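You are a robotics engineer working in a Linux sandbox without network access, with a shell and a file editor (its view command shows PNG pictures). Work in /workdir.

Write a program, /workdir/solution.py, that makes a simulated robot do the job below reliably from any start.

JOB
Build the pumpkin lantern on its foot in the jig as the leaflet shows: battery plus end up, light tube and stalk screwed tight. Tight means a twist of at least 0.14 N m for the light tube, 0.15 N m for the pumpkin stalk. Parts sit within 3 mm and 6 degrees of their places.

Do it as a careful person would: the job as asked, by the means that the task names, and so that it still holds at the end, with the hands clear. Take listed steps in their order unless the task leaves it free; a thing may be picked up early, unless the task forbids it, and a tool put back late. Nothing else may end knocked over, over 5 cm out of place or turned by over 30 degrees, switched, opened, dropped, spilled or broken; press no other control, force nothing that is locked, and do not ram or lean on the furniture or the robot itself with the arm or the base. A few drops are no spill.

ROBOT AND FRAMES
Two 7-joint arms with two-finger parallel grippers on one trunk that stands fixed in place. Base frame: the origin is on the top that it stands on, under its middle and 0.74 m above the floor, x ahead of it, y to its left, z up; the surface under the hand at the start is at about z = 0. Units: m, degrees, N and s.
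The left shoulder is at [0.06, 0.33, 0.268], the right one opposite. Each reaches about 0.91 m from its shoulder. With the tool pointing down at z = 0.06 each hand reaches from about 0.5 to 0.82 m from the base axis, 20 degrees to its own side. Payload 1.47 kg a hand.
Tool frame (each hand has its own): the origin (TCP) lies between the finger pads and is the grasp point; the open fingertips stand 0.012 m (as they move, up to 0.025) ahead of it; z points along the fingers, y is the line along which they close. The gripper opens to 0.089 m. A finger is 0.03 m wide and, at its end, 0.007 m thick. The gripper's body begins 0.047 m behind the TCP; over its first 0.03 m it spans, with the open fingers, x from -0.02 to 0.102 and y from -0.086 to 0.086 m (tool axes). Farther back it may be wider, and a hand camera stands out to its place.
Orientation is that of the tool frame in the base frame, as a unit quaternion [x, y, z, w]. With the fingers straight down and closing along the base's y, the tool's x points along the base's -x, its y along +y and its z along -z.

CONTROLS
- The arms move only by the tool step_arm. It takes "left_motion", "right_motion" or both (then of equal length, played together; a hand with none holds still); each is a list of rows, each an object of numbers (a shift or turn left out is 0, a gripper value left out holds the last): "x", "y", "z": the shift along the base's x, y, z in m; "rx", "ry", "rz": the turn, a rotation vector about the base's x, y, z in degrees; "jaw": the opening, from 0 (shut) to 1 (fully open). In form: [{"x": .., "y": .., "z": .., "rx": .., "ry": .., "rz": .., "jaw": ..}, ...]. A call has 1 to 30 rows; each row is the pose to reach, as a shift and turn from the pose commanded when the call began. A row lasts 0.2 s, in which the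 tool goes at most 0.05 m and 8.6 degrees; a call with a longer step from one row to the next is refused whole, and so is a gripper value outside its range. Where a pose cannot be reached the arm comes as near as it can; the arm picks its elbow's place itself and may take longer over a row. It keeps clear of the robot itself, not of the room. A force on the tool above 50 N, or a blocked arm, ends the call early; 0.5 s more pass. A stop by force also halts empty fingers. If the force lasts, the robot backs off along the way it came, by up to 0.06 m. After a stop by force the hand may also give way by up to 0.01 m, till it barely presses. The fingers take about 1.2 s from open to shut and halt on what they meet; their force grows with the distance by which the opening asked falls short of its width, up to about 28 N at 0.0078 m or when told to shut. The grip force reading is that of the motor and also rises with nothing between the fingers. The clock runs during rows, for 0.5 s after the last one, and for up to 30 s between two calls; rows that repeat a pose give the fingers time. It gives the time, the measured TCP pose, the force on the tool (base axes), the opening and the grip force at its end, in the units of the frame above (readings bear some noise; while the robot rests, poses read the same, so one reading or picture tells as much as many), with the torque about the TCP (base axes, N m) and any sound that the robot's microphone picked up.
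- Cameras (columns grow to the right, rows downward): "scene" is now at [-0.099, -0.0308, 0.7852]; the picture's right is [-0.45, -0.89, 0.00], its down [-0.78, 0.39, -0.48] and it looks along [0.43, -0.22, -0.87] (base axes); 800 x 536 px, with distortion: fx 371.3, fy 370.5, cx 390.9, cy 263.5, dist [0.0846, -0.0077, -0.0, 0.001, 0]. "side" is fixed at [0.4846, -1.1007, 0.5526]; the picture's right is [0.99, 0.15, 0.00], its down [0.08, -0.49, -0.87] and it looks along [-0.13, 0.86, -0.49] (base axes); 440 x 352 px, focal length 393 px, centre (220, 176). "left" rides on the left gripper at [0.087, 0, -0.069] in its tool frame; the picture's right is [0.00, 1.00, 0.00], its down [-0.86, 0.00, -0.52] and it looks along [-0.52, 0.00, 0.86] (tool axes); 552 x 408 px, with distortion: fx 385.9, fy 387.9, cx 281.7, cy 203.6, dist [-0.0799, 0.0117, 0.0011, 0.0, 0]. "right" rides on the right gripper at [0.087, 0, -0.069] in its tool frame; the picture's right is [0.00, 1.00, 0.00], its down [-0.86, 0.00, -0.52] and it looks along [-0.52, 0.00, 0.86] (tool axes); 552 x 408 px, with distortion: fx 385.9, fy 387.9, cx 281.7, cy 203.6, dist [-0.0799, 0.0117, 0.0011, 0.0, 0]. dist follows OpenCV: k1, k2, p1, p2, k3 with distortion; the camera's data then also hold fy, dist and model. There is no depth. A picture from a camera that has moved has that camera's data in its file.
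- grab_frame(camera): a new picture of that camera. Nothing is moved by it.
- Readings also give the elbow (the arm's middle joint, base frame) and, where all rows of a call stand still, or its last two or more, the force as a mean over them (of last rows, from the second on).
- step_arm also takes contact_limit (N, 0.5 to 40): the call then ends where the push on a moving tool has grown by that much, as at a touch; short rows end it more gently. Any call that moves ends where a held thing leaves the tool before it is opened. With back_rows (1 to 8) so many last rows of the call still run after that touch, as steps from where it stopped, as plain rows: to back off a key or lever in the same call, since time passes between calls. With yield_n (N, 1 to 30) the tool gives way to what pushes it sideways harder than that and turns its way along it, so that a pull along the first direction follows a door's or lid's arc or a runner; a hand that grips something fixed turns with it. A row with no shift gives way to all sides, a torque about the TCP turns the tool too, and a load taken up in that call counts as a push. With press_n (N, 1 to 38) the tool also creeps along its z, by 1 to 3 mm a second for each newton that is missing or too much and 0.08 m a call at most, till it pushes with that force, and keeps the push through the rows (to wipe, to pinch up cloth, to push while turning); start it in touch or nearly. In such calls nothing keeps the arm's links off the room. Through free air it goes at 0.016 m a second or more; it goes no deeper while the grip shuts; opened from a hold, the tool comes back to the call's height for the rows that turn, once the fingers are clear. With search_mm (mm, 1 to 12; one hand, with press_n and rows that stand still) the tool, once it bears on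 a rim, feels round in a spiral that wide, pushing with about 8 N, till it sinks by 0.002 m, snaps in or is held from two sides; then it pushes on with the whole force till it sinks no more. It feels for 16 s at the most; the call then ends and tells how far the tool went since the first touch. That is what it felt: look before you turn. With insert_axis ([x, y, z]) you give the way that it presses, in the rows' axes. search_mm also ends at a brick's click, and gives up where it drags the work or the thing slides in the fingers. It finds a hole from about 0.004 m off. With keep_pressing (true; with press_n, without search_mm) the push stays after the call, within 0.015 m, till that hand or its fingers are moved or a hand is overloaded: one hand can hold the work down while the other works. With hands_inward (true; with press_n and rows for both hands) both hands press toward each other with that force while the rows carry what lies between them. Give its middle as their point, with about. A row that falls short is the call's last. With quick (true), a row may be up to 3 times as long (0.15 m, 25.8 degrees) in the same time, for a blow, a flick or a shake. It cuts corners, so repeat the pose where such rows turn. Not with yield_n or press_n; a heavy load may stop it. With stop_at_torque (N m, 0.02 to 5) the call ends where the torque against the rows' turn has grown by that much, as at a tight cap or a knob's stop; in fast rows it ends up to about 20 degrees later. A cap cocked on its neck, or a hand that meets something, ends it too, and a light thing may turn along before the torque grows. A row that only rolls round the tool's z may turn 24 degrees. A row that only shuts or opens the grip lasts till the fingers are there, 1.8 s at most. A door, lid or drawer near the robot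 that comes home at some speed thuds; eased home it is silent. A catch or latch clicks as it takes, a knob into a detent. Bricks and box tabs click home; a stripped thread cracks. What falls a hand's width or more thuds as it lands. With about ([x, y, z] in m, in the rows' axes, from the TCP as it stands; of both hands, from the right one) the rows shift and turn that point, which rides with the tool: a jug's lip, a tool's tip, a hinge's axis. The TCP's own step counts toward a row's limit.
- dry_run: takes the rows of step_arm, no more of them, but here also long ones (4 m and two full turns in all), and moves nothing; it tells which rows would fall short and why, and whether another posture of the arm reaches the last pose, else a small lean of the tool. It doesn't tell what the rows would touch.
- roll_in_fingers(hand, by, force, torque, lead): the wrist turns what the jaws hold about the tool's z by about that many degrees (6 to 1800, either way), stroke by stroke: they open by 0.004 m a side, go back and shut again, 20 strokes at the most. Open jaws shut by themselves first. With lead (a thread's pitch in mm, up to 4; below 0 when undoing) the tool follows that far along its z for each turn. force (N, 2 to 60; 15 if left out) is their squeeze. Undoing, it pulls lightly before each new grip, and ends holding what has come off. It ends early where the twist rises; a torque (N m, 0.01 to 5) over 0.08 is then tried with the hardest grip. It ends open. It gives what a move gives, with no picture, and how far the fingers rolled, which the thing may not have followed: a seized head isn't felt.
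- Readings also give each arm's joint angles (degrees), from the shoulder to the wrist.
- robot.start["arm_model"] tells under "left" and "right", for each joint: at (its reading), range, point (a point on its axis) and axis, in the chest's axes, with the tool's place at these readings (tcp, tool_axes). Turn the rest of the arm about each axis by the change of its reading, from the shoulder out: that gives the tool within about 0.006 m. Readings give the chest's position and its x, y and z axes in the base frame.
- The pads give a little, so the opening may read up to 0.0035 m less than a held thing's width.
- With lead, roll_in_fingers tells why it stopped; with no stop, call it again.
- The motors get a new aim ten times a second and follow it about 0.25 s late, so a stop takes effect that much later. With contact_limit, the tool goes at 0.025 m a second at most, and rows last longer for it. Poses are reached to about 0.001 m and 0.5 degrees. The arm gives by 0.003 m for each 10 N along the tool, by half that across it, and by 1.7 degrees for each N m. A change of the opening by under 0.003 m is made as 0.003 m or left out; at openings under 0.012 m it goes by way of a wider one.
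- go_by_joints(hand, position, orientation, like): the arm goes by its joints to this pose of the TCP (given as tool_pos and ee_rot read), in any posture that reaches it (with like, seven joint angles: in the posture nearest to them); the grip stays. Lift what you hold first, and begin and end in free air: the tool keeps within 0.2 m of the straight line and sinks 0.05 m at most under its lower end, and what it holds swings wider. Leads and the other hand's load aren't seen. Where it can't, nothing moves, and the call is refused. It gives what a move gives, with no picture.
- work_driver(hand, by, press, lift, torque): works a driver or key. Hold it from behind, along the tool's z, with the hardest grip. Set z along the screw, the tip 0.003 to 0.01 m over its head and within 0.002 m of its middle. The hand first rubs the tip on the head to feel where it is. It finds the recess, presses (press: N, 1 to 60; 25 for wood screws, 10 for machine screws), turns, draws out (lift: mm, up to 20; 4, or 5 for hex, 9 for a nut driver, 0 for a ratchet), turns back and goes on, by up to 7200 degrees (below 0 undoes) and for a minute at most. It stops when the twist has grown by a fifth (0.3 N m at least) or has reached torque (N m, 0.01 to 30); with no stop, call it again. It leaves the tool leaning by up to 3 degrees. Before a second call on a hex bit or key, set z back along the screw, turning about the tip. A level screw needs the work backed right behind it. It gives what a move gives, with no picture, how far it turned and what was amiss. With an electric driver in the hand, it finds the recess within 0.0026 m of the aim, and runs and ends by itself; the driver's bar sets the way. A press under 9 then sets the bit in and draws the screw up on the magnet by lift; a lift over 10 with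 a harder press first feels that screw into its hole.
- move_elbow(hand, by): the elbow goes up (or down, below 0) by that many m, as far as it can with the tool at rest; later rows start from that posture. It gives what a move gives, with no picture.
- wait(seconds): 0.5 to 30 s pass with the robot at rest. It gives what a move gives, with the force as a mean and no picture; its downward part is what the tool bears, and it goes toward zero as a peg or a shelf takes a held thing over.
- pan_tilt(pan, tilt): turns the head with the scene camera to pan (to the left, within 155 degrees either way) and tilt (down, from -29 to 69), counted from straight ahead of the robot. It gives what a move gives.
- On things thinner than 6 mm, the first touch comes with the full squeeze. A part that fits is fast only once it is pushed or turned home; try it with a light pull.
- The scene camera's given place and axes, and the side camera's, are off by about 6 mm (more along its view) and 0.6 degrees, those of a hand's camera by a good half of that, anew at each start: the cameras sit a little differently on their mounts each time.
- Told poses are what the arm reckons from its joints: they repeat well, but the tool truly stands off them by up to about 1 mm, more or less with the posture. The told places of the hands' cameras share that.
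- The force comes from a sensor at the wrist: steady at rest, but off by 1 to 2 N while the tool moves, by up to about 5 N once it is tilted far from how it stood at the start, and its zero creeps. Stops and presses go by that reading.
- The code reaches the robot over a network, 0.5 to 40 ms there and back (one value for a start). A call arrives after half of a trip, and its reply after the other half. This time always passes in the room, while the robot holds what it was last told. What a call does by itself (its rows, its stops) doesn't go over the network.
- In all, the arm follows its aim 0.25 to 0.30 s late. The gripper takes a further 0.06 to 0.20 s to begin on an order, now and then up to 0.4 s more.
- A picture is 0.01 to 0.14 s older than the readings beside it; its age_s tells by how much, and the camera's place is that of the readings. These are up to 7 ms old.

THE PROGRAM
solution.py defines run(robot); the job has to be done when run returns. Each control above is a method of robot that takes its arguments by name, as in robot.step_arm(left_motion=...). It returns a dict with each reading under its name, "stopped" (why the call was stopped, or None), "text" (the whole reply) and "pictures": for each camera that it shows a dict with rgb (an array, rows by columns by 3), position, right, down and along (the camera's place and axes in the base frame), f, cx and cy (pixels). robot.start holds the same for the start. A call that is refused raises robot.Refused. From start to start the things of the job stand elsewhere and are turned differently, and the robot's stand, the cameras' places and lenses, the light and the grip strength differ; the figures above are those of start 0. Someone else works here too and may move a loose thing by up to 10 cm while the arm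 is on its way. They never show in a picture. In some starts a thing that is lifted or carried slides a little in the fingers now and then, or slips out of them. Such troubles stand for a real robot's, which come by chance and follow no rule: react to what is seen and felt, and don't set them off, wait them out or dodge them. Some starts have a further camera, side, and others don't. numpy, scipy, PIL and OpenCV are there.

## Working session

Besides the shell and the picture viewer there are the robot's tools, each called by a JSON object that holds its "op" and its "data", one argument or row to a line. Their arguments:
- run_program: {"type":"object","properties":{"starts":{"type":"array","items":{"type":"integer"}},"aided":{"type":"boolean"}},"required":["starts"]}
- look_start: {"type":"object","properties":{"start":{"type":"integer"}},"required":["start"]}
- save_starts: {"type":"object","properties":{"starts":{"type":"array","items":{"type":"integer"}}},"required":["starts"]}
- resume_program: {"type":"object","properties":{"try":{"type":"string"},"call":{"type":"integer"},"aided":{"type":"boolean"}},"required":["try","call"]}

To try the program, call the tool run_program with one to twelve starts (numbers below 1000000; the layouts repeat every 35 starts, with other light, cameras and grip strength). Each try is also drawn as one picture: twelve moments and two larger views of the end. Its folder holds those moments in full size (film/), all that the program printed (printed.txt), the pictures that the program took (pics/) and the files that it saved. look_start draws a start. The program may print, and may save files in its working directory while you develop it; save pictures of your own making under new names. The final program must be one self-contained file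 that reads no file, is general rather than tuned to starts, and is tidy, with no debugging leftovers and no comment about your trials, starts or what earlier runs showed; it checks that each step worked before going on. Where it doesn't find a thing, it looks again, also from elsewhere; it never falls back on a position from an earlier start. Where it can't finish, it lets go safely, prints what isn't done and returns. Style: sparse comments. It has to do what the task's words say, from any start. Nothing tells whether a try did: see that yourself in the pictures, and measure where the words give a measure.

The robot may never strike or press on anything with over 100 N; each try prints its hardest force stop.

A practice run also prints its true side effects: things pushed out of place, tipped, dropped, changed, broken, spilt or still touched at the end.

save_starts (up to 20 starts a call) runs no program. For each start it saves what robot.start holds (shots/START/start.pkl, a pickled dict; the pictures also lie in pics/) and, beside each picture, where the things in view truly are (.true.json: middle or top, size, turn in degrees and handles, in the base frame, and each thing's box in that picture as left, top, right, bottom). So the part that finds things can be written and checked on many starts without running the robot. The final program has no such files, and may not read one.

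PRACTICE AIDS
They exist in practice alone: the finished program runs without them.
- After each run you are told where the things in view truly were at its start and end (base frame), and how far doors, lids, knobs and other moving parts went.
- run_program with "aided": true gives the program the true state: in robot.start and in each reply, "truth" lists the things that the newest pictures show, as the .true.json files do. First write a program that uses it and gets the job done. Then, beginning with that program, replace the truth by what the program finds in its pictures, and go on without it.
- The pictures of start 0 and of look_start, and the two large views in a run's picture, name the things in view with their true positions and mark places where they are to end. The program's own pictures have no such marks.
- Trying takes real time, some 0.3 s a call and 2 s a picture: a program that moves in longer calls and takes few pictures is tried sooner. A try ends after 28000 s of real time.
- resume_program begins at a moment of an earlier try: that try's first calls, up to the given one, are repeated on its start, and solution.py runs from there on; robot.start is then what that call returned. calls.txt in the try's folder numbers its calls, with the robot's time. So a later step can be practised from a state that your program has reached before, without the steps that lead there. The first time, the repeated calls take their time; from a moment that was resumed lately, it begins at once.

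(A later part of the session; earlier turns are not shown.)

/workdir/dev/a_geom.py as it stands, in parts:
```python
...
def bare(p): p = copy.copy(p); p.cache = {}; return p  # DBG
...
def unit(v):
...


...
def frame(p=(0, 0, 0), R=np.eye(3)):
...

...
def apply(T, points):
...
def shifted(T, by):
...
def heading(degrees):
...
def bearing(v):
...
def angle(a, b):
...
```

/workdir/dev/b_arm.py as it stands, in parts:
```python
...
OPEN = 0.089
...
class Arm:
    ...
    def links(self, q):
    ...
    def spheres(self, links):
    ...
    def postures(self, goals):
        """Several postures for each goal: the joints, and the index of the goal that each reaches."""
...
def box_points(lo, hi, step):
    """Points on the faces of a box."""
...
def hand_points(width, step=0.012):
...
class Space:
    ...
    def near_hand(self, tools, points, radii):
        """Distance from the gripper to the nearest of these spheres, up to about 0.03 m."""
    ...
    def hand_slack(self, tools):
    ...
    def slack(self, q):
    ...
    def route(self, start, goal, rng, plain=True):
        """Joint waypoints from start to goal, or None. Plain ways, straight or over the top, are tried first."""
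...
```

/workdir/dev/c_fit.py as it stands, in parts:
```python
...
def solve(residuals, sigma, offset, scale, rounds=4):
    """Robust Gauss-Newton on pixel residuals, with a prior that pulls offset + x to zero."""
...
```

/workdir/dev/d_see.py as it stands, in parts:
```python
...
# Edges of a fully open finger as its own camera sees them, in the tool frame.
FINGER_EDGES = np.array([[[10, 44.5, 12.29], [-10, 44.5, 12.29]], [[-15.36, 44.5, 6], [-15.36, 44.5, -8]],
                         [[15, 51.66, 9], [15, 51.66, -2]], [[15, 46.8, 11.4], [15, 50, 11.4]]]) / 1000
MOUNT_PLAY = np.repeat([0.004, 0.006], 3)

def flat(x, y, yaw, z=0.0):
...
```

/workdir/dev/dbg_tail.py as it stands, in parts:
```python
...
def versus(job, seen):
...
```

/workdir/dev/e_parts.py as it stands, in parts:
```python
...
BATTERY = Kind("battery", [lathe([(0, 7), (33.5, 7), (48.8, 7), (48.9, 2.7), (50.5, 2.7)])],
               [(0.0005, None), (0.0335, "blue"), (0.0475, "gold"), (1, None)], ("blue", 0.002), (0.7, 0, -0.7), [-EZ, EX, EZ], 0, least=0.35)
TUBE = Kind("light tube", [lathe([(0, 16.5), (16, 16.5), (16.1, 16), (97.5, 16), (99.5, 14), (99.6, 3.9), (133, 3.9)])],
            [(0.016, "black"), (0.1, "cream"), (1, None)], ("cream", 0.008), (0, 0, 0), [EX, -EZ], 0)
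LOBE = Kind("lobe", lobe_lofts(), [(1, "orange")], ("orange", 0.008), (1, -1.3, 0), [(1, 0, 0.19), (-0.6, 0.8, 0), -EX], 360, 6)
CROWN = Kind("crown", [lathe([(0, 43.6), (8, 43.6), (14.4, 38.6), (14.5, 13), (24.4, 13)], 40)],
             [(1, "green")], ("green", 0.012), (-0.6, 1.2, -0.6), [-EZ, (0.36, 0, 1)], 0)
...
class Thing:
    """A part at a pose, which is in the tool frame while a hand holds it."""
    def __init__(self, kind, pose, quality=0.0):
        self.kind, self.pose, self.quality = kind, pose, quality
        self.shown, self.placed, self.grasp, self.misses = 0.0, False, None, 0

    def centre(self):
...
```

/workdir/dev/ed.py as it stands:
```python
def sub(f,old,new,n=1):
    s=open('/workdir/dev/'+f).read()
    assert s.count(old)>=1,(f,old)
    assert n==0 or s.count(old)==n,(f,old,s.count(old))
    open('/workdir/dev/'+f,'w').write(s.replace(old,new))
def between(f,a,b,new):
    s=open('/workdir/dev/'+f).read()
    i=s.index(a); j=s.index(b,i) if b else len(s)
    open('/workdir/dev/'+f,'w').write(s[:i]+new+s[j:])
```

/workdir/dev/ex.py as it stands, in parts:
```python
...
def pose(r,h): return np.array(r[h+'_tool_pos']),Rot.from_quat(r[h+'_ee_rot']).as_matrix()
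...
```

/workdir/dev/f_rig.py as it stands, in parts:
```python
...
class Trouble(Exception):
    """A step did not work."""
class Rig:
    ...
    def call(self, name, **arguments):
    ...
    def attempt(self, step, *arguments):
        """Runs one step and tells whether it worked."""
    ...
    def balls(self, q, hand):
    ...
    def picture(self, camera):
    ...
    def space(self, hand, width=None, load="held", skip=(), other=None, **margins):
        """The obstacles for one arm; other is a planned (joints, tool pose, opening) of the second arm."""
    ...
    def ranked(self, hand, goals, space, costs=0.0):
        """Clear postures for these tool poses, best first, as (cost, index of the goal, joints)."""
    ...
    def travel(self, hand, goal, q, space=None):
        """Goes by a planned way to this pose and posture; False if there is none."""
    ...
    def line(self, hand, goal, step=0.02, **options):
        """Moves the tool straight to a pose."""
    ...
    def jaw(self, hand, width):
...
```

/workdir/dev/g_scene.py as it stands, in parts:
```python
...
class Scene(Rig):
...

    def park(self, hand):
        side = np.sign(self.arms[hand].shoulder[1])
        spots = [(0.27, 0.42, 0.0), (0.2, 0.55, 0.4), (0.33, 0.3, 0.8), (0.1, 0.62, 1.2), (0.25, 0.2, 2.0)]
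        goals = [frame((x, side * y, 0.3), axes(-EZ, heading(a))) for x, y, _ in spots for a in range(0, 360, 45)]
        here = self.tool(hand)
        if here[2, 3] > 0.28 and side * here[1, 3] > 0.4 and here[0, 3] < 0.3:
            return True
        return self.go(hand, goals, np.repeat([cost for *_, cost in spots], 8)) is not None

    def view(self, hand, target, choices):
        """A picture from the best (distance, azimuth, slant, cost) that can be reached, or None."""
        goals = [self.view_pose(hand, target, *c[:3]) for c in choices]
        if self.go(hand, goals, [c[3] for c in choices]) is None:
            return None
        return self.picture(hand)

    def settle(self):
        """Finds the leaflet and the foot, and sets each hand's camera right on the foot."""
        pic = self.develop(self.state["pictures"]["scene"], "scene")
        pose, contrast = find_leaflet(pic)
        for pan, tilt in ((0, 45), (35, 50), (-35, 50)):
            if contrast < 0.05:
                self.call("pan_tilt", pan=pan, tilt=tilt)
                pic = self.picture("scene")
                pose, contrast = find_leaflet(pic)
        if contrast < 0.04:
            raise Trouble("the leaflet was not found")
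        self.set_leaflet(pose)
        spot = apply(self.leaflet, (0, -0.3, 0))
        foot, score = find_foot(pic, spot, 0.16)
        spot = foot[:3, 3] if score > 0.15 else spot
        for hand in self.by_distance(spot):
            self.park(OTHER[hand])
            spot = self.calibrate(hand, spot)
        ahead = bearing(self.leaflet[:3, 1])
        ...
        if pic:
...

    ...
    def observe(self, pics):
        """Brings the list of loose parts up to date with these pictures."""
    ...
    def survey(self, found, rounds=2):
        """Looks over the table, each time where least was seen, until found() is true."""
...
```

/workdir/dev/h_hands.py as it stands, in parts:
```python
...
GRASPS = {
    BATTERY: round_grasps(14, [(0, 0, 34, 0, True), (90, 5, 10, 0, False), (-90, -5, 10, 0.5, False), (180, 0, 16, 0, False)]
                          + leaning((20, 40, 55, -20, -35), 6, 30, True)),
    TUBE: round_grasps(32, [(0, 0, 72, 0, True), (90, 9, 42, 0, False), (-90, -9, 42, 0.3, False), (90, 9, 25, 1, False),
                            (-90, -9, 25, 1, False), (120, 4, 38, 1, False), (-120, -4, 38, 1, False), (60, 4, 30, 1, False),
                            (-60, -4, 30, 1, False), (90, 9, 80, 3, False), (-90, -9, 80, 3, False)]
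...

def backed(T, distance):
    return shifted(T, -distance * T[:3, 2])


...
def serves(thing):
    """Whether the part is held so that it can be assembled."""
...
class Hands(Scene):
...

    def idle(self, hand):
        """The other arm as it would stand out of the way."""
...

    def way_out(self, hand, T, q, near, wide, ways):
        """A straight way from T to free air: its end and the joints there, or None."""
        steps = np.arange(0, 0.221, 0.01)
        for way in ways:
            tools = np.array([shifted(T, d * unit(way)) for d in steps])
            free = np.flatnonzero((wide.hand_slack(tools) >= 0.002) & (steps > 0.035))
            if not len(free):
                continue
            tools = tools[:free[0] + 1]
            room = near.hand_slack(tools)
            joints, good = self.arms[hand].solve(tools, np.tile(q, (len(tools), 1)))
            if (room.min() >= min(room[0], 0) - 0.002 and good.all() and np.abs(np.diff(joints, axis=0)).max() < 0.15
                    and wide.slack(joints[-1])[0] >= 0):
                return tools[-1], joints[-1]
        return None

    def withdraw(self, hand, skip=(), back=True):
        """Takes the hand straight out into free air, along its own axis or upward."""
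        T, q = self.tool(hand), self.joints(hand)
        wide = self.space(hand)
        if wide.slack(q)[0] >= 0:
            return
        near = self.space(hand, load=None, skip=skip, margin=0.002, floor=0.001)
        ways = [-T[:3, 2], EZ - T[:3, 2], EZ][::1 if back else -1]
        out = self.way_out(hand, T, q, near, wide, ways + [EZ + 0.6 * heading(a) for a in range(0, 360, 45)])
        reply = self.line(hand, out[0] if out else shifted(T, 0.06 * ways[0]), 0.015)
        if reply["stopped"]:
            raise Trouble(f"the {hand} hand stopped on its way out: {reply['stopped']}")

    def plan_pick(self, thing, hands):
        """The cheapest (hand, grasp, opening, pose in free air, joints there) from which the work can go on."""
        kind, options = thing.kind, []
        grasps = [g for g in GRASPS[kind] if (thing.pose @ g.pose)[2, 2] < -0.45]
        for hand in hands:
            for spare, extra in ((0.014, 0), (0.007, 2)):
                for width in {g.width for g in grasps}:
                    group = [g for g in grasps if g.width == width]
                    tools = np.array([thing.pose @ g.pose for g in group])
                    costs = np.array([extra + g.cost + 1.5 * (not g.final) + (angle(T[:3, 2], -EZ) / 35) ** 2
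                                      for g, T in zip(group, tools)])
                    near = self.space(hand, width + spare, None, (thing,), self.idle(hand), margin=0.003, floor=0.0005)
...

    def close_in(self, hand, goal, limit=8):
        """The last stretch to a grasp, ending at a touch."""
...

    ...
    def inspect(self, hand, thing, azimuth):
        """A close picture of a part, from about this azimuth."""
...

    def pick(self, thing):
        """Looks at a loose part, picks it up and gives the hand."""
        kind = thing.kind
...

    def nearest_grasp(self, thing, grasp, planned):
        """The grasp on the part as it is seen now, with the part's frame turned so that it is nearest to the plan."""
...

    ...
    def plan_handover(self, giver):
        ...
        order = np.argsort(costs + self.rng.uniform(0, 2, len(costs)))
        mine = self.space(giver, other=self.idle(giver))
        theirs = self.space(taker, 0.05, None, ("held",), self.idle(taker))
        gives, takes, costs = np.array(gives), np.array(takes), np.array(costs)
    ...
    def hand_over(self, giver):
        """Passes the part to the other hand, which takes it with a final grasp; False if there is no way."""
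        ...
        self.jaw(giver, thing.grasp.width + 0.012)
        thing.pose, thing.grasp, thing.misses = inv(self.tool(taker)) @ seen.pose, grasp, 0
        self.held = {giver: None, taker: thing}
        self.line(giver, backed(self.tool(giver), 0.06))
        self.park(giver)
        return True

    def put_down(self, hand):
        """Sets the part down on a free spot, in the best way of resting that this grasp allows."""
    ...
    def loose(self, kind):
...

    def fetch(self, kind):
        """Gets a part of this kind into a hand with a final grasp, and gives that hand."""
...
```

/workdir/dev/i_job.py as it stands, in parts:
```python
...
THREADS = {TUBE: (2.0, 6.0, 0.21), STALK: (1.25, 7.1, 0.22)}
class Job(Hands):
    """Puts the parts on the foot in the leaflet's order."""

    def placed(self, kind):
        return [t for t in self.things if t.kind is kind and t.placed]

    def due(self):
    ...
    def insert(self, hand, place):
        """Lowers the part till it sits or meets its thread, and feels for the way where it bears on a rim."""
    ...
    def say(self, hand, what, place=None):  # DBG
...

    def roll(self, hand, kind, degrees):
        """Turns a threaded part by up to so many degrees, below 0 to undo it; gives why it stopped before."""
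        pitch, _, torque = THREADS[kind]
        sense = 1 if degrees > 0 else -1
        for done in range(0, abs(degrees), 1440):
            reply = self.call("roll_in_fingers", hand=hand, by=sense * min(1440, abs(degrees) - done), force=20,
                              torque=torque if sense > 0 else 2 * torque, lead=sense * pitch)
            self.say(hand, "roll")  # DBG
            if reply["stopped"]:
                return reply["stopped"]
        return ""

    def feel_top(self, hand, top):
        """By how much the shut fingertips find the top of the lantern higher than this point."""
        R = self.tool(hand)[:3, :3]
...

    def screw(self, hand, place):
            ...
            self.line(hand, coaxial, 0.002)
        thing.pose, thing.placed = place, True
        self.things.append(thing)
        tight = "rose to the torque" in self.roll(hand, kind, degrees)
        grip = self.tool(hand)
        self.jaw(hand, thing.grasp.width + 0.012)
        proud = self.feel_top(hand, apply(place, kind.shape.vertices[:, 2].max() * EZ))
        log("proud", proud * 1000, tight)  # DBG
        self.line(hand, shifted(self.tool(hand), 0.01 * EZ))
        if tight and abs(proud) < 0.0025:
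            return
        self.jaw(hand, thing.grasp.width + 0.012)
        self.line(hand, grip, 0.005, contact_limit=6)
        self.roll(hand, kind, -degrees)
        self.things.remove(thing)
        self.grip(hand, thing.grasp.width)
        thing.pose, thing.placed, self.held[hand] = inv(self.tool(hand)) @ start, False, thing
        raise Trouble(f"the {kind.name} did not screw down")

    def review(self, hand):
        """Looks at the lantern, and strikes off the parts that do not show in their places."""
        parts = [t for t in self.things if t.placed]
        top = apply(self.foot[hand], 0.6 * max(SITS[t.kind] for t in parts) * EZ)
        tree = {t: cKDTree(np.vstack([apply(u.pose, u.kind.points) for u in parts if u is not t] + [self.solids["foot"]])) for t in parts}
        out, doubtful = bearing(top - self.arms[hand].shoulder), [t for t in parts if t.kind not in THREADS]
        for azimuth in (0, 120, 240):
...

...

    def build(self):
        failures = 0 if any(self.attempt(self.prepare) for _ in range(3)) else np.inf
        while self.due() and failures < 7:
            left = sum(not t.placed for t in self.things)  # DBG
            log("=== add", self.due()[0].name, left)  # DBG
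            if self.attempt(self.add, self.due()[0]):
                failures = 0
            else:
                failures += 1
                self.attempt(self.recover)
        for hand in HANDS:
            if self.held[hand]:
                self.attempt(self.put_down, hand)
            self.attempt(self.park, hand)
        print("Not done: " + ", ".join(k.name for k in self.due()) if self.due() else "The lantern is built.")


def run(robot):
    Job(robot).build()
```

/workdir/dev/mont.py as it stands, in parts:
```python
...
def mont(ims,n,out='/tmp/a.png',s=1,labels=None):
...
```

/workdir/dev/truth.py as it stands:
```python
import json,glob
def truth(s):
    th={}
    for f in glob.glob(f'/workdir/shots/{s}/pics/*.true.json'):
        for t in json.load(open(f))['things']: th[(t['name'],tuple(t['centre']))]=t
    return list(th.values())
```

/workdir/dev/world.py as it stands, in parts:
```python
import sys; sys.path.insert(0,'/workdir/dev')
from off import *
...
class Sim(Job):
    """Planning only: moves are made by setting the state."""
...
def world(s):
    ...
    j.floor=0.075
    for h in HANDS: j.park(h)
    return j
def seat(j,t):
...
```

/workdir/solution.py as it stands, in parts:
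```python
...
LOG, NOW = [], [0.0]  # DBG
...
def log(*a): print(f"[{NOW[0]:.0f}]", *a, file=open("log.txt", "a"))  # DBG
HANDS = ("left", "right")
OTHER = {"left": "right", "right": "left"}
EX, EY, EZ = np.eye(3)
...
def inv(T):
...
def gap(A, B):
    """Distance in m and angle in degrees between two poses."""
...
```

```bash
cd /workdir/dev; cat > /tmp/e.py <<'E'
import sys; sys.path.insert(0,'/workdir/dev')
from ed import *
between('d_see.py','FINGER_EDGES =','MOUNT_PLAY =','''FINGER_EDGES = np.array([[[10, 44.5, 11.8], [-10, 44.5, 11.8]], [[-15.05, 44.5, 6], [-15.05, 44.5, -8]],
                         [[15.3, 51.66, 8.5], [15.3, 51.66, -2]], [[15.3, 46.8, 10.9], [15.3, 50, 10.9]]]) / 1000
''')
# ---- parking
between('g_scene.py','    def park(self, hand):','    def view(self','''    def aside(self, hand, spot):
        """The joints, tool pose and opening with which this arm leaves most room for the other one's work at a spot."""
        arm, here = self.arms[hand], self.joints(hand)
        q = np.radians([[a, b, 0, c, 0, 180 - b - c, np.degrees(here[6])]
                        for a in range(-120, 11, 10) for b, c in ((-50, 145), (-38, 135), (-22, 128))])
        q = np.vstack([q, here])
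        tools, top = arm.tool(q), [*spot[:2], 0.45]
        work = np.vstack([np.linspace([*spot[:2], 0.05], top, 9), np.linspace(top, self.arms[OTHER[hand]].shoulder + 0.25 * EZ, 9)])
        body = np.hstack([arm.spheres(arm.links(q))[:, arm.link >= 2], tools[:, None, :3, 3] + np.outer([0, 0.05, 0.1], EZ)])
        cost = np.exp(-cKDTree(work).query(body)[0] / 0.09).sum(1) + 0.15 * np.abs(q - here).max(1)
        cost += 9 * (self.space(hand, other=self.folded(OTHER[hand])).slack(q) < 0) + 9 * (abs(tools[:, 1, 3]) > 0.62)
        cost[-1] += 9 if tools[-1, 2, 3] < 0.24 else -0.15
        return q[cost.argmin()], tools[cost.argmin()], self.width(hand)

    def folded(self, hand):
        q = np.radians([-30.0, -38, 0, 135, 0, 83, 0])
        return q, self.arms[hand].tool(q)[0], OPEN

    def make_room(self, hand, spot):
        """Takes the other arm out of the way of this hand's work at a spot."""
        other = OTHER[hand]
        q, tool, _ = self.aside(other, spot)
        if np.abs(q - self.joints(other)).max() > 0.02:
            self.travel(other, tool, q)

''')
sub('g_scene.py','''            self.park(OTHER[hand])
            spot = self.calibrate''','''            self.make_room(hand, spot)
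            spot = self.calibrate''')
sub('g_scene.py','''            self.park(OTHER[hand])
            pics = self.foot_views''','''            self.make_room(hand, self.foot[hand][:3, 3])
            pics = self.foot_views''')
sub('g_scene.py','''                self.park(OTHER[hand])
                shoulder =''','''                self.make_room(hand, 0.35 * EX)
                shoulder =''')
between('h_hands.py','    def idle(self, hand):','    def way_out','')
between('h_hands.py','    def way_out(','    def close_in(','''    def way_out(self, hand, T, q, near, wide, ways):
        """A straight way from T to free air: its end and the joints there, or None."""
        steps = np.arange(0, 0.241, 0.01)
        for way in ways:
            tools = np.array([shifted(T, d * unit(way)) for d in steps])
            free = np.flatnonzero((wide.hand_slack(tools) >= 0.002) & (steps > 0.015))
            if not len(free):
                continue
            tools = tools[:free[0] + 1]
            room = near.hand_slack(tools)
            if room.min() < min(room[0], 0) - 0.002:
                continue
            joints, good = self.arms[hand].solve(tools, np.tile(q, (len(tools), 1)))
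            if good.all() and np.abs(np.diff(joints, axis=0)).max() < 0.15 and wide.slack(joints[-1])[0] >= -0.005:
                return tools[-1], joints[-1]
        return None

    def withdraw(self, hand, skip=(), back=True):
        """Takes the hand straight out into free air, along its own axis or upward."""
        T, q = self.tool(hand), self.joints(hand)
        wide = self.space(hand)
        if wide.slack(q)[0] >= 0:
            return
        near = self.space(hand, load=None, skip=skip, margin=0.002, floor=0.001)
        ways = [-T[:3, 2], EZ - T[:3, 2], EZ][::1 if back else -1]
        first = shifted(T, 0.035 * ways[0])
        out = self.way_out(hand, T, q, near, wide, ways)
        later = out or self.way_out(hand, first, q, near, wide, UPWARD)
        for goal in [out[0]] if out else [first, later[0] if later else shifted(first, 0.03 * EZ)]:
            reply = self.line(hand, goal, 0.015)
            if reply["stopped"]:
                raise Trouble(f"the {hand} hand stopped on its way out: {reply['stopped']}")

    def plan_pick(self, thing, hands):
        """The cheapest (hand, grasp, opening, pose in free air, joints there) from which the work can go on."""
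        kind, options = thing.kind, []
        grasps = [g for g in GRASPS[kind] if (thing.pose @ g.pose)[2, 2] < -0.45]
        idle = {hand: self.aside(OTHER[hand], thing.centre()) for hand in hands}
        for hand in hands:
            for spare, extra in ((0.014, 0), (0.007, 2)):
                for width in {g.width for g in grasps}:
                    group = [g for g in grasps if g.width == width]
                    tools = np.array([thing.pose @ g.pose for g in group])
                    costs = np.array([extra + g.cost + 1.5 * (not g.final) + (angle(T[:3, 2], -EZ) / 35) ** 2
                                      + 3 * sum(h == hand and gap(T, U)[0] < 0.02 and gap(T, U)[1] < 30 for h, U in thing.tried)
                                      for g, T in zip(group, tools)])
                    near = self.space(hand, width + spare, None, (thing,), idle[hand], margin=0.003, floor=0.0005)
                    costs += 60 * np.maximum(0.01 - near.near_hand(tools, near.points, np.zeros(len(near.points))), 0)
                    options += [(cost, hand, group[i], width + spare, q, near) for cost, i, q in self.ranked(hand, tools, near, costs)]
                if sum(o[1] == hand for o in options) > 30:
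                    break
        options.sort(key=lambda o: o[0] + 3 * np.linalg.norm(thing.centre() - self.arms[o[1]].shoulder))
        wide = {(hand, opening): self.space(hand, opening, None, other=idle[hand]) for hand, opening in {(o[1], o[3]) for o in options}}
        for _, hand, grasp, opening, q, near in options[:40]:
            T = thing.pose @ grasp.pose
            if near.hand_slack([backed(T, d) for d in (0.012, 0.024, 0.035)]).min() >= -0.001:
                out = self.way_out(hand, backed(T, 0.035), q, near, wide[hand, opening], [-T[:3, 2]] + UPWARD)
                if out:
                    return (hand, grasp, opening, *out)
        return None

''')
sub('h_hands.py','''def backed(T, distance):''','''UPWARD = [EZ] + [EZ + 0.5 * heading(a) for a in range(0, 360, 60)]


def backed(T, distance):''')
sub('h_hands.py','''        self.park(OTHER[hand])
        choices =''','''        self.make_room(hand, thing.centre())
        choices =''')
between('h_hands.py','    def pick(self, thing):','    def nearest_grasp','''    def hold(self, hand, thing, pose, grasp):
        """Notes that this hand has gripped the part at this pose; the pads centre it."""
        held = inv(self.tool(hand)) @ pose
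        thing.pose, thing.grasp = shifted(held, -(held @ grasp.pose)[1, 3] * EY), grasp
        thing.misses, thing.tried, self.held[hand] = 0, [], thing

    def pick(self, thing, plan):
        """Looks at a loose part, picks it up and gives the hand."""
        kind = thing.kind
        nearest = sorted(HANDS, key=lambda h: np.linalg.norm(thing.centre() - self.arms[h].shoulder))
        hand = plan[0] if plan else nearest[thing.misses // 2 % 2]
        thing.misses += 1
        pics = [self.inspect(hand, thing, bearing(-plan[3][:3, 0]) if plan else 100 * thing.misses)]
        for _ in range(3):
            if thing not in self.things:
                raise Trouble(f"the {kind.name} is not where it was")
            plan = self.plan_pick(thing, [hand])
            if plan is None and len(pics) == 1:
                pics.append(self.inspect(hand, thing, bearing(pics[0].pose[:3, 2])))
                self.observe(pics[::-1])
                continue
            if plan is None or self.cover(thing) and thing.misses < 3:
                break
            _, grasp, opening, above, q = plan
            planned = thing.pose @ grasp.pose
            thing.tried.append((hand, planned))
            self.make_room(hand, thing.centre())
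            self.jaw(hand, opening)
            if not self.travel(hand, above, q):
                continue
            if self.line(hand, backed(planned, 0.035))["stopped"]:
                raise Trouble(f"the {hand} hand met something over the {kind.name}")
            pics = [self.picture(hand), pics[0]]
            self.observe(pics)
            LOG.append(("pick", self.state["t"], kind, [bare(p) for p in pics], thing.pose, None, None, None))  # DBG
            if thing in self.things:
                goal = self.nearest_grasp(thing, grasp, planned)
                distance, degrees = gap(goal, planned)
                near = self.space(hand, opening, None, (thing,), margin=0.001, floor=0)
                log("pick", kind.name, hand, f"q{thing.quality:.2f} d{distance * 1000:.1f} a{degrees:.1f} tilt{angle(goal[:3, 2], -EZ):.0f} w{grasp.width}", grasp.final, thing.centre(), near.hand_slack([goal, backed(goal, 0.015)]) * 1000, self.versus(thing))  # DBG
                if distance < 0.012 and degrees < 15 and near.hand_slack([goal, backed(goal, 0.015)]).min() >= 0:
                    self.line(hand, backed(goal, 0.025))
                    self.close_in(hand, goal)
                    self.grip(hand, grasp.width)
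                    self.things.remove(thing)
                    self.hold(hand, thing, thing.pose, grasp)
                    self.withdraw(hand, back=False)
                    return hand
            self.withdraw(hand)
        raise Trouble(f"no way was found to grip the {kind.name}")

''')
sub('e_parts.py','''        self.shown, self.placed, self.grasp, self.misses = 0.0, False, None, 0
''','''        self.shown, self.placed, self.grasp = 0.0, False, None
        self.misses, self.tried = 0, []
''')
sub('h_hands.py','''        self.park(OTHER[hand])
        return [pic]''','''        self.make_room(hand, centre)
        return [pic]''')
sub('h_hands.py','other=self.idle(giver))','other=self.folded(taker))')
sub('h_hands.py','("held",), self.idle(taker))','("held",), self.folded(giver))')
sub('h_hands.py','''        thing.pose, thing.grasp, thing.misses = inv(self.tool(taker)) @ seen.pose, grasp, 0
        self.held = {giver: None, taker: thing}
        self.line(giver, backed(self.tool(giver), 0.06))
        self.park(giver)
''','''        self.held[giver] = None
        self.hold(taker, thing, seen.pose, grasp)
        self.line(giver, backed(self.tool(giver), 0.06))
''')
between('h_hands.py','    def fetch(self, kind):',None,'''    def neighbours(self, thing):
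        """The loose parts round this one, the nearest first."""
        tree = cKDTree(apply(thing.pose, thing.kind.points))
        rooms = {t: tree.query(apply(t.pose, t.kind.points))[0].min() for t in self.things if t is not thing and not t.placed}
        return [t for t in sorted(rooms, key=rooms.get) if rooms[t] < 0.04]

    def cover(self, thing):
        """A loose part that lies on this one, or None."""
        mine = apply(thing.pose, thing.kind.points)
        for other in self.neighbours(thing):
            theirs = apply(other.pose, other.kind.points)
            distance, i = cKDTree(mine[:, :2]).query(theirs[:, :2])
            over = distance < 0.002
            if over.sum() > 12 and (theirs[over, 2] - mine[i[over], 2]).mean() > 0.005:
                return other
        return None

    def choose(self, kind):
        """The part to pick up next and a plan for it: one of this kind, or else one that is in its way."""
        foot = self.foot["left"][:3, 3]
        wanted = sorted(self.loose(kind), key=lambda t: np.linalg.norm(t.centre() - foot) + 0.3 * t.misses - 0.5 * t.quality)
        free = [t for t in wanted if not self.cover(t)]
        for thing in free + [u for t in wanted if t.misses for u in self.neighbours(t) if not self.cover(u)] + wanted:
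            plan = self.plan_pick(thing, HANDS)
            if plan:
                return thing, plan
        return min(wanted, key=lambda t: t.misses), None

    def fetch(self, kind):
        """Gets a part of this kind into a hand with a final grasp, and gives that hand."""
        for _ in range(5):
            hand = next((h for h in HANDS if self.held[h]), None)
            if hand is None:
                if not self.survey(lambda: bool(self.loose(kind))):
                    raise Trouble(f"no loose {kind.name} was found")
                hand = self.pick(*self.choose(kind))
            if self.held[hand].kind is kind:
                if serves(self.held[hand]):
                    return hand
                if self.hand_over(hand):
                    return OTHER[hand]
            if not self.put_down(hand):
                break
        raise Trouble(f"the {kind.name} could not be taken in a way that serves")
''')
sub('i_job.py','''        self.park(OTHER[hand])
        near =''','''        self.make_room(hand, self.foot[hand][:3, 3])
        near =''')
between('i_job.py','    def roll(self','    def feel_top','''    def roll(self, hand, kind, degrees):
        """Turns a threaded part by up to so many degrees, below 0 to undo it; gives why it stopped before."""
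        pitch, _, torque = THREADS[kind]
        sense, left = int(np.sign(degrees)), abs(degrees)
        while left > 30:
            reply = self.call("roll_in_fingers", hand=hand, by=sense * min(1800, left), force=20,
                              torque=torque if sense > 0 else 2 * torque, lead=sense * pitch)
            self.say(hand, "roll")  # DBG
            if reply["stopped"]:
                return reply["stopped"]
            left -= max(abs(reply["fingers rolled"]), 180)
        return ""

''')
between('i_job.py','        thing.pose, thing.placed = place, True\n        self.things.append(thing)\n        tight','    def review','''        thing.pose, thing.placed = place, True
        self.things.append(thing)
        self.unsure = f"the {kind.name} is caught on its thread"
        tight = "rose to the torque" in self.roll(hand, kind, degrees)
        grip = self.tool(hand)
        self.jaw(hand, thing.grasp.width + 0.012)
        proud = self.feel_top(hand, apply(place, kind.shape.vertices[:, 2].max() * EZ))
        log("proud", proud * 1000, tight)  # DBG
        self.line(hand, shifted(self.tool(hand), 0.01 * EZ))
        if tight and abs(proud) < 0.0025:
            self.unsure = None
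            return
        if proud > -0.004:
            self.jaw(hand, thing.grasp.width + 0.012)
            self.line(hand, grip, 0.005, contact_limit=6)
            if "come off" not in self.roll(hand, kind, -degrees - 720):
                raise Trouble(self.unsure)
            thing.pose, thing.placed, self.held[hand] = inv(here) @ start, False, thing
            thing.pose = inv(coaxial) @ start
        self.things.remove(thing)
        self.unsure = None
        raise Trouble(f"the {kind.name} did not screw down")

''')
sub('i_job.py','''            thing.pose, thing.placed, self.held[hand] = inv(here) @ start, False, thing
            thing.pose = inv(coaxial) @ start
''','''            thing.pose, thing.placed, self.held[hand] = inv(coaxial) @ start, False, thing
''')
sub('i_job.py','''    def placed(self, kind):''','''    unsure = None

    def placed(self, kind):''')
between('i_job.py','    def build(self):','def run(','''    def build(self):
        failures = 0 if any(self.attempt(self.prepare) for _ in range(3)) else np.inf
        while self.due() and not self.unsure and failures < 9:
            left = sum(not t.placed for t in self.things)  # DBG
            log("=== add", self.due()[0].name, left)  # DBG
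            if self.attempt(self.add, self.due()[0]):
                failures = 0
            else:
                failures += 1
                self.attempt(self.recover)
        for hand in HANDS:
            if self.held[hand]:
                self.attempt(self.put_down, hand)
            self.attempt(self.make_room, OTHER[hand], self.foot.get(hand, frame(0.35 * EX))[:3, 3])
        undone = [self.unsure] * bool(self.unsure) + [f"the {kind.name} is not on" for kind in self.due()]
        print("Not done: " + "; ".join(undone) if undone else "The lantern is built.")


''')
sub('world.py','for h in HANDS: j.park(h)','for h in HANDS: j.make_room(h,foot[:3,3])')
E
python3 /tmp/e.py; grep -n "park\|idle(" *.py | grep -v "^t_\|^ex\|^drive"; cat > t_plan.py <<'E'
from world import *
for s in map(int,sys.argv[1:]) if len(sys.argv)>1 else range(35):
    j=world(s); t0=time.time(); o=''
    while j.due():
        k=j.due()[0]
        t,p=j.choose(k)
        if not p: t.misses+=1; t,p=j.choose(k)
        if not p: o+=f' NOPLAN {k.name}{t.centre()[:2]}'
        elif t.kind is not k: o+=f' CLEAR {t.kind.name}'; j.things.remove(t); j.things.append(Thing(t.kind,flat(2,2,0),0.9)); seat(j,j.things[-1]); j.things[-1].pose=flat(2,2,0); continue
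        else:
            j.make_room(p[0],t.centre()); j.state[p[0]+'_grip_width']=p[2]
            if not j.travel(p[0],*p[3:]): o+=f' NOWAY {k.name}{t.centre()[:2]}'
            if p[1].cost>1.2 or k is not LOBE and k is not TUBE and not p[1].final: o+=f' {k.name}{t.centre()[:2]}{p[0][0]} c{p[1].cost} f{int(p[1].final)}'
        seat(j,t)
    print(s,f'{time.time()-t0:.0f}s',o,flush=True)
E
(python3 t_plan.py $(seq 0 2 34) > /tmp/p0.txt 2>&1 & python3 t_plan.py $(seq 1 2 33) > /tmp/p1.txt 2>&1; wait); cat /tmp/p0.txt /tmp/p1.txt
```

```text
0 15s  lobe[ 0.49 -0.25]r c4.0 f0 stalk[ 0.78 -0.23]r c1.0 f0
2 19s 
4 14s 
6 15s  NOPLAN lobe[ 0.08 -0.08]
8 15s 
10 15s 
12 13s  stalk[ 0.09 -0.04]r c1.0 f0
14 14s 
16 14s  lobe[0.27 0.13]r c4.0 f0
18 14s 
20 19s 
22 14s 
24 25s  NOWAY crown[-0.01 -0.13]
26 11s  lobe[0.49 0.05]l c4.0 f0
28 19s 
30 14s 
32 15s 
34 13s 
1 22s  CLEAR lobe
3 20s 
5 17s 
7 21s  CLEAR lobe
9 25s 
11 15s  stalk[ 0.05 -0.22]r c1.0 f0
13 15s 
15 11s 
17 19s 
19 14s 
21 19s 
23 15s 
25 15s 
27 16s 
29 13s 
31 15s 
33 26s  NOWAY lobe[0.38 0.26] lobe[0.19 0.14]r c4.0 f0
```

```bash
cd /workdir/dev; cat > v_tmp.py <<'E'
from world import *
j=world(6)
t=min(j.loose(LOBE),key=lambda t:np.linalg.norm(t.centre()[:2]-[0.08,-0.08]))
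for u in j.things:
    if u is not t and u.kind in (LOBE,TUBE,BATTERY): seat(j,u)
for h in HANDS:
    idle=j.aside(OTHER[h],t.centre()); print(h,np.degrees(idle[0]))
    for g in GRASPS[LOBE]:
        T=t.pose@g.pose
        if T[2,2]>-0.45: continue
        near=j.space(h,g.width+0.007,None,(t,),idle,margin=0.003,floor=0.0005)
        hs=near.hand_slack([T])[0]
        q,i=j.arms[h].postures([T])
        w=near.why(q) if len(q) else None
        print(f'w{g.width} tilt{angle(T[:3,2],-EZ):.0f} hs{hs*1000:.0f}',len(q), (w[w.min(1).argmax()]*1000).round() if len(q) else '')
E
python3 v_tmp.py
```

```text
left [-50. -22.   0. 128.   0.  74. 147.]
w0.012 tilt11 hs-15 7 [-15. 162.   7.  66. 210. 221. 126. 186.]
w0.012 tilt11 hs-15 7 [-15. 162.  43.  66. 279. 188.  99. 164.]
w0.012 tilt9 hs-17 6 [-17. 162.  46. 151. 247. 238.  64. 152.]
w0.012 tilt9 hs-17 6 [-17. 162.  inf 151. 219. 221.  88. 193.]
w0.012 tilt29 hs-13 6 [-13. 142.  inf 218. 249. 236.  32. 127.]
w0.012 tilt29 hs-13 6 [-13. 142.  inf 218. 219. 222.  74. 156.]
w0.012 tilt23 hs-14 7 [-14. 162.  18.  25. 219. 282. 145. 190.]
w0.012 tilt23 hs-14 7 [-14. 162.  18.  25. 219. 282. 145. 189.]
w0.06 tilt11 hs-4 7 [ -4. 139.  47.  33. 273. 135. 136. 175.]
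w0.012 tilt11 hs9 6 [  9. 155.  19.  -3. 219. 305. 165. 193.]
w0.012 tilt11 hs9 7 [  9. 155.  21.  -3. 219. 306. 165. 194.]
w0.012 tilt31 hs-1 6 [ -1. 121.  16. -18.  49. 237. 201. 147.]
w0.012 tilt31 hs-1 7 [ -1. 121.  16. -17.  49. 237. 201. 147.]
w0.012 tilt51 hs-10 6 [-10.  64.  14.  -9.  68. 255. 222. 122.]
w0.012 tilt51 hs-20 7 [-20.  64.  14.  -9.  68. 255. 222. 122.]
w0.012 tilt1 hs4 7 [  4. 162.  inf  24. 271. 144. 139. 185.]
w0.012 tilt1 hs15 7 [ 15. 162.  26.  24. 239. 240. 137. 203.]
w0.06 tilt11 hs-4 7 [ -4. 139.  29.  33. 241. 235. 134. 202.]
right [  10.   -22.     0.   128.     0.    74.  -137.8]
w0.012 tilt11 hs-15 6 [-15. 162.  43. 192. 328. 471.  15.  69.]
w0.012 tilt11 hs-15 6 [-15. 162.  43. 192. 219. 517.  49. 139.]
w0.012 tilt9 hs-17 6 [-17. 162.  inf 128. 220. 431.  98. 149.]
w0.012 tilt9 hs-17 6 [-17. 162.  inf 128. 220. 431.  98. 192.]
w0.012 tilt29 hs-13 6 [-13. 142.  inf  74. 222. 344. 137. 185.]
w0.012 tilt29 hs-13 7 [-13. 142.  inf  74. 293. 340. 119. 171.]
w0.012 tilt23 hs-14 4 [-14. 162.  48. 231. 226. 511.  55. 103.]
w0.012 tilt23 hs-14 4 [-14. 162.  48. 231. 226. 511.  55. 107.]
w0.06 tilt11 hs-4 2 [ -4. 139.  47. 239. 227. 522.  40.  94.]
w0.012 tilt11 hs9 0 
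w0.012 tilt11 hs9 0 
w0.012 tilt31 hs-0 0 
w0.012 tilt31 hs-0 0 
w0.012 tilt51 hs-8 0 
w0.012 tilt51 hs-20 0 
w0.012 tilt1 hs4 1 [  4. 162.  inf 251. 299. 504. -35.  15.]
w0.012 tilt1 hs15 1 [ 15. 162.  inf 251. 299. 504. -35.  15.]
w0.06 tilt11 hs-4 2 [ -4. 139.  47. 239. 227. 522.  40.  75.]
```

```bash
cd /workdir/dev; cat > v_tmp.py <<'E'
from world import *
s,x,y=int(sys.argv[1]),float(sys.argv[2]),float(sys.argv[3])
j=world(s)
def wo(self, hand, T, q, near, wide, ways):
    steps = np.arange(0, 0.241, 0.01)
    for way in ways:
        tools = np.array([shifted(T, d * unit(way)) for d in steps])
        free = np.flatnonzero((wide.hand_slack(tools) >= 0.002) & (steps > 0.015))
        if not len(free): print('   never free'); continue
        tools = tools[:free[0] + 1]; room = near.hand_slack(tools)
        joints, good = self.arms[hand].solve(tools, np.tile(q, (len(tools), 1)))
        print('  ',hand,way,free[0],room.min()*1000,good.all(),np.abs(np.diff(joints, axis=0)).max().round(2),(wide.why(joints[-1])*1000).round())
    return Job.way_out(self,hand,T,q,near,wide,ways)
while j.due():
    k=j.due()[0]; t,p=j.choose(k)
    hit=np.linalg.norm(t.centre()[:2]-[x,y])<0.02
    if hit:
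        print([np.degrees(j.joints(h)).round() for h in HANDS],[np.degrees(j.aside(h,t.centre())[0]).round() for h in HANDS])
        Sim.way_out=wo; j.plan_pick(t,HANDS)
    if p:
        j.make_room(p[0],t.centre()); j.state[p[0]+'_grip_width']=p[2]
        if hit: print(p[0],np.degrees(p[4]).round(),[np.degrees(j.joints(h)).round() for h in HANDS],(j.space(p[0]).why(np.array([j.joints(p[0]),p[4]]))*1000).round())
        print(k.name,j.travel(p[0],*p[3:]))
    if hit: break
    seat(j,t)
E
python3 v_tmp.py 6 0.08 -0.08 | tail -30; python3 v_tmp.py 24 -0.01 -0.13 | tail -12;  python3 v_tmp.py 33 0.38 0.26 | tail -12
```

```text
battery True
light tube True
lobe True
lobe True
lobe True
lobe True
lobe True
[array([ -20.,  -50.,    0.,  145.,    0.,   85., -138.]), array([-11.,  41.,  -0.,  77.,  -9.,  69., 133.])] [array([ -20.,  -50.,    0.,  145.,    0.,   85., -138.]), array([-20., -22.,   0., 128.,   0.,  74., 133.])]
[array([  10.,  -38.,    0.,  135.,    0.,   83., -159.]), array([   9.,   47.,    1.,   68.,  -12.,   61., -106.])] [array([  10.,  -38.,    0.,  135.,    0.,   83., -159.]), array([  10.,  -22.,    0.,  128.,    0.,   74., -106.])]
   left [-0. -0.  1.] 19 -7.996917098180053 True 0.02 [[  2. 162.  inf  68. 243. 151. 178. 166.]]
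   left [0. 0. 1.] 19 -7.996917098180053 True 0.02 [[  2. 162.  inf  68. 243. 151. 178. 166.]]
   left [0.5 0.  1. ] 23 -17.010910707879564 True 0.02 [[  6. 162.  inf  77. 285. 105. 181. 158.]]
   never free
   left [-0.25  0.43  1.  ] 3 11.28537599122599 True 0.03 [[  3. 162.  22.  21. 236. 146. 142. 182.]]
   left [-0.5  0.   1. ] 3 9.9314016994098 True 0.02 [[  3. 162.  24.  13. 230. 159. 148. 181.]]
   never free
   never free
left [ 23.  56.  88. 124. -61.  70. -92.] [array([  10.,  -38.,    0.,  135.,    0.,   83., -159.]), array([  10.,  -22.,    0.,  128.,    0.,   74., -106.])] [[ 10. 162.  inf 360. 163.  51. 138. 140.]
 [  3. 162.  22.  21. 236. 146. 142. 182.]]
crown False
[array([ 94.,  11.,   0., 125.,  -0.,  44., 106.]), array([-120.,  -50.,    0.,  145.,    0.,   85., -137.])] [array([-50., -22.,   0., 128.,   0.,  74., 106.]), array([-120.,  -50.,    0.,  145.,    0.,   85., -137.])]
   left [ 0.15 -0.03  0.99] 2 15.0 True 0.03 [[  7. 162.  inf 290. 278. 260. 140. 201.]]
   left [0. 0. 1.] 2 15.0 True 0.03 [[  7. 162.  inf 290. 278. 262. 139. 201.]]
   left [0.5 0.  1. ] 2 15.0 True 0.03 [[  5. 162.  inf 290. 278. 256. 142. 201.]]
   left [0.25 0.43 1.  ] 2 15.0 True 0.03 [[  5. 162.  inf 290. 279. 265. 140. 201.]]
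   left [-0.25  0.43  1.  ] 2 15.0 True 0.03 [[  5. 162.  inf 290. 279. 271. 137. 201.]]
   left [-0.5  0.   1. ] 2 15.0 True 0.03 [[  5. 162.  inf 291. 278. 268. 136. 201.]]
   left [-0.25 -0.43  1.  ] 2 15.0 True 0.03 [[  5. 162.  inf 291. 277. 259. 138. 201.]]
   left [ 0.25 -0.43  1.  ] 2 15.0 True 0.03 [[  5. 162.  inf 290. 278. 253. 141. 201.]]
left [ 12.   2.   0. 134.   0.  53.   0.] [array([ 94.,  11.,   0., 125.,  -0.,  44., 106.]), array([-120.,  -50.,    0.,  145.,    0.,   85., -137.])] [[  7. 162.  13.  -1. 219. 280. 157. 190.]
 [  7. 162.  inf 290. 278. 260. 140. 201.]]
lobe False
```

```bash
cd /workdir/dev; cat > /tmp/e.py <<'E'
import sys; sys.path.insert(0,'/workdir/dev')
from ed import *
sub('g_scene.py','''        cost = np.exp(-cKDTree(work).query(body)[0] / 0.09).sum(1) + 0.15 * np.abs(q - here).max(1)
''','''        room = cKDTree(work).query(body)[0]
        cost = np.exp(-room / 0.09).sum(1) + 15 * np.maximum(0.25 - room.min(1), 0) + 0.15 * np.abs(q - here).max(1)
''')
E
python3 /tmp/e.py; cat > v_tmp2.py <<'E'
from world import *
j=world(24)
for u in j.things:
    if u.kind in (LOBE,TUBE,BATTERY): seat(j,u)
t,p=j.choose(CROWN); j.make_room(p[0],t.centre()); j.state[p[0]+'_grip_width']=p[2]; h=p[0]
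print(h,np.degrees(p[4]).round(),[np.degrees(j.joints(h)).round() for h in HANDS],p[3][:3,3])
sp=j.space(h)
for i in range(6):
    t0=time.time(); r=sp.route(j.joints(h),p[4],j.rng); print(r and len(r),round(time.time()-t0,1))
T=p[3]; a=j.arms[h]
ims=[top(j,(0.05,0),0.45,600,[apply(T,hand_points(p[2])),np.vstack([c+r*unit(box_points([-1,-1,-1],[1,1,1],0.4)) for *c,r in j.balls(p[4],h)]),np.vstack([c+r*unit(box_points([-1,-1,-1],[1,1,1],0.7)) for *c,r in j.balls(j.joints(OTHER[h]),OTHER[h])])])]
mont(ims,1)
for hh in HANDS: print(hh, j.plan_pick(t,[hh]) is not None)
E
python3 v_tmp2.py
```

```text
left [ 24.  56.  87. 122. -61.  71. -53.] [array([   0.,  -38.,    0.,  135.,    0.,   83., -141.]), array([-50., -22.,   0., 128.,   0.,  74., 156.])] [-0.01 -0.14  0.11]
2 0.5
2 0.4
2 0.3
2 0.3
3 0.3
2 0.3
left True
right True
```

View /tmp/a.png

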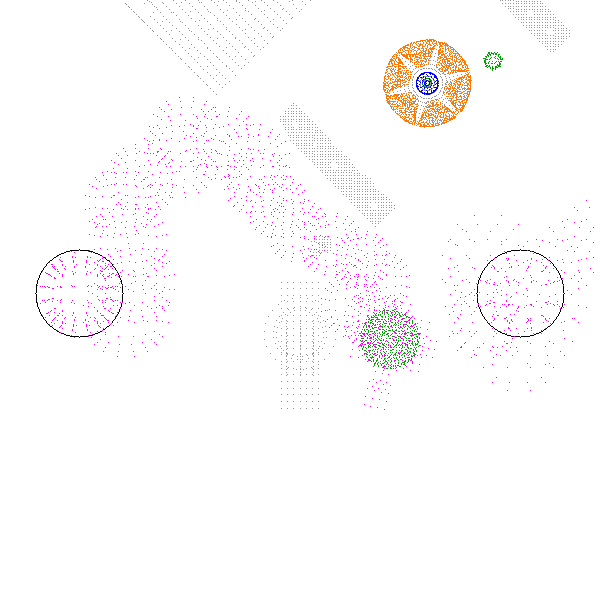

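```bash
cd /workdir/dev; python3 t_plan.py 6 24 & python3 t_plan.py 34 11; wait; python3 build.py; python3 -m pyflakes ../solution.py 2>&1 | head
```

```text
34 12s 
6 14s 
11 13s  stalk[ 0.05 -0.22]r c1.0 f0
24 16s 
2106 lines
python3.13: No module named pyflakes
```

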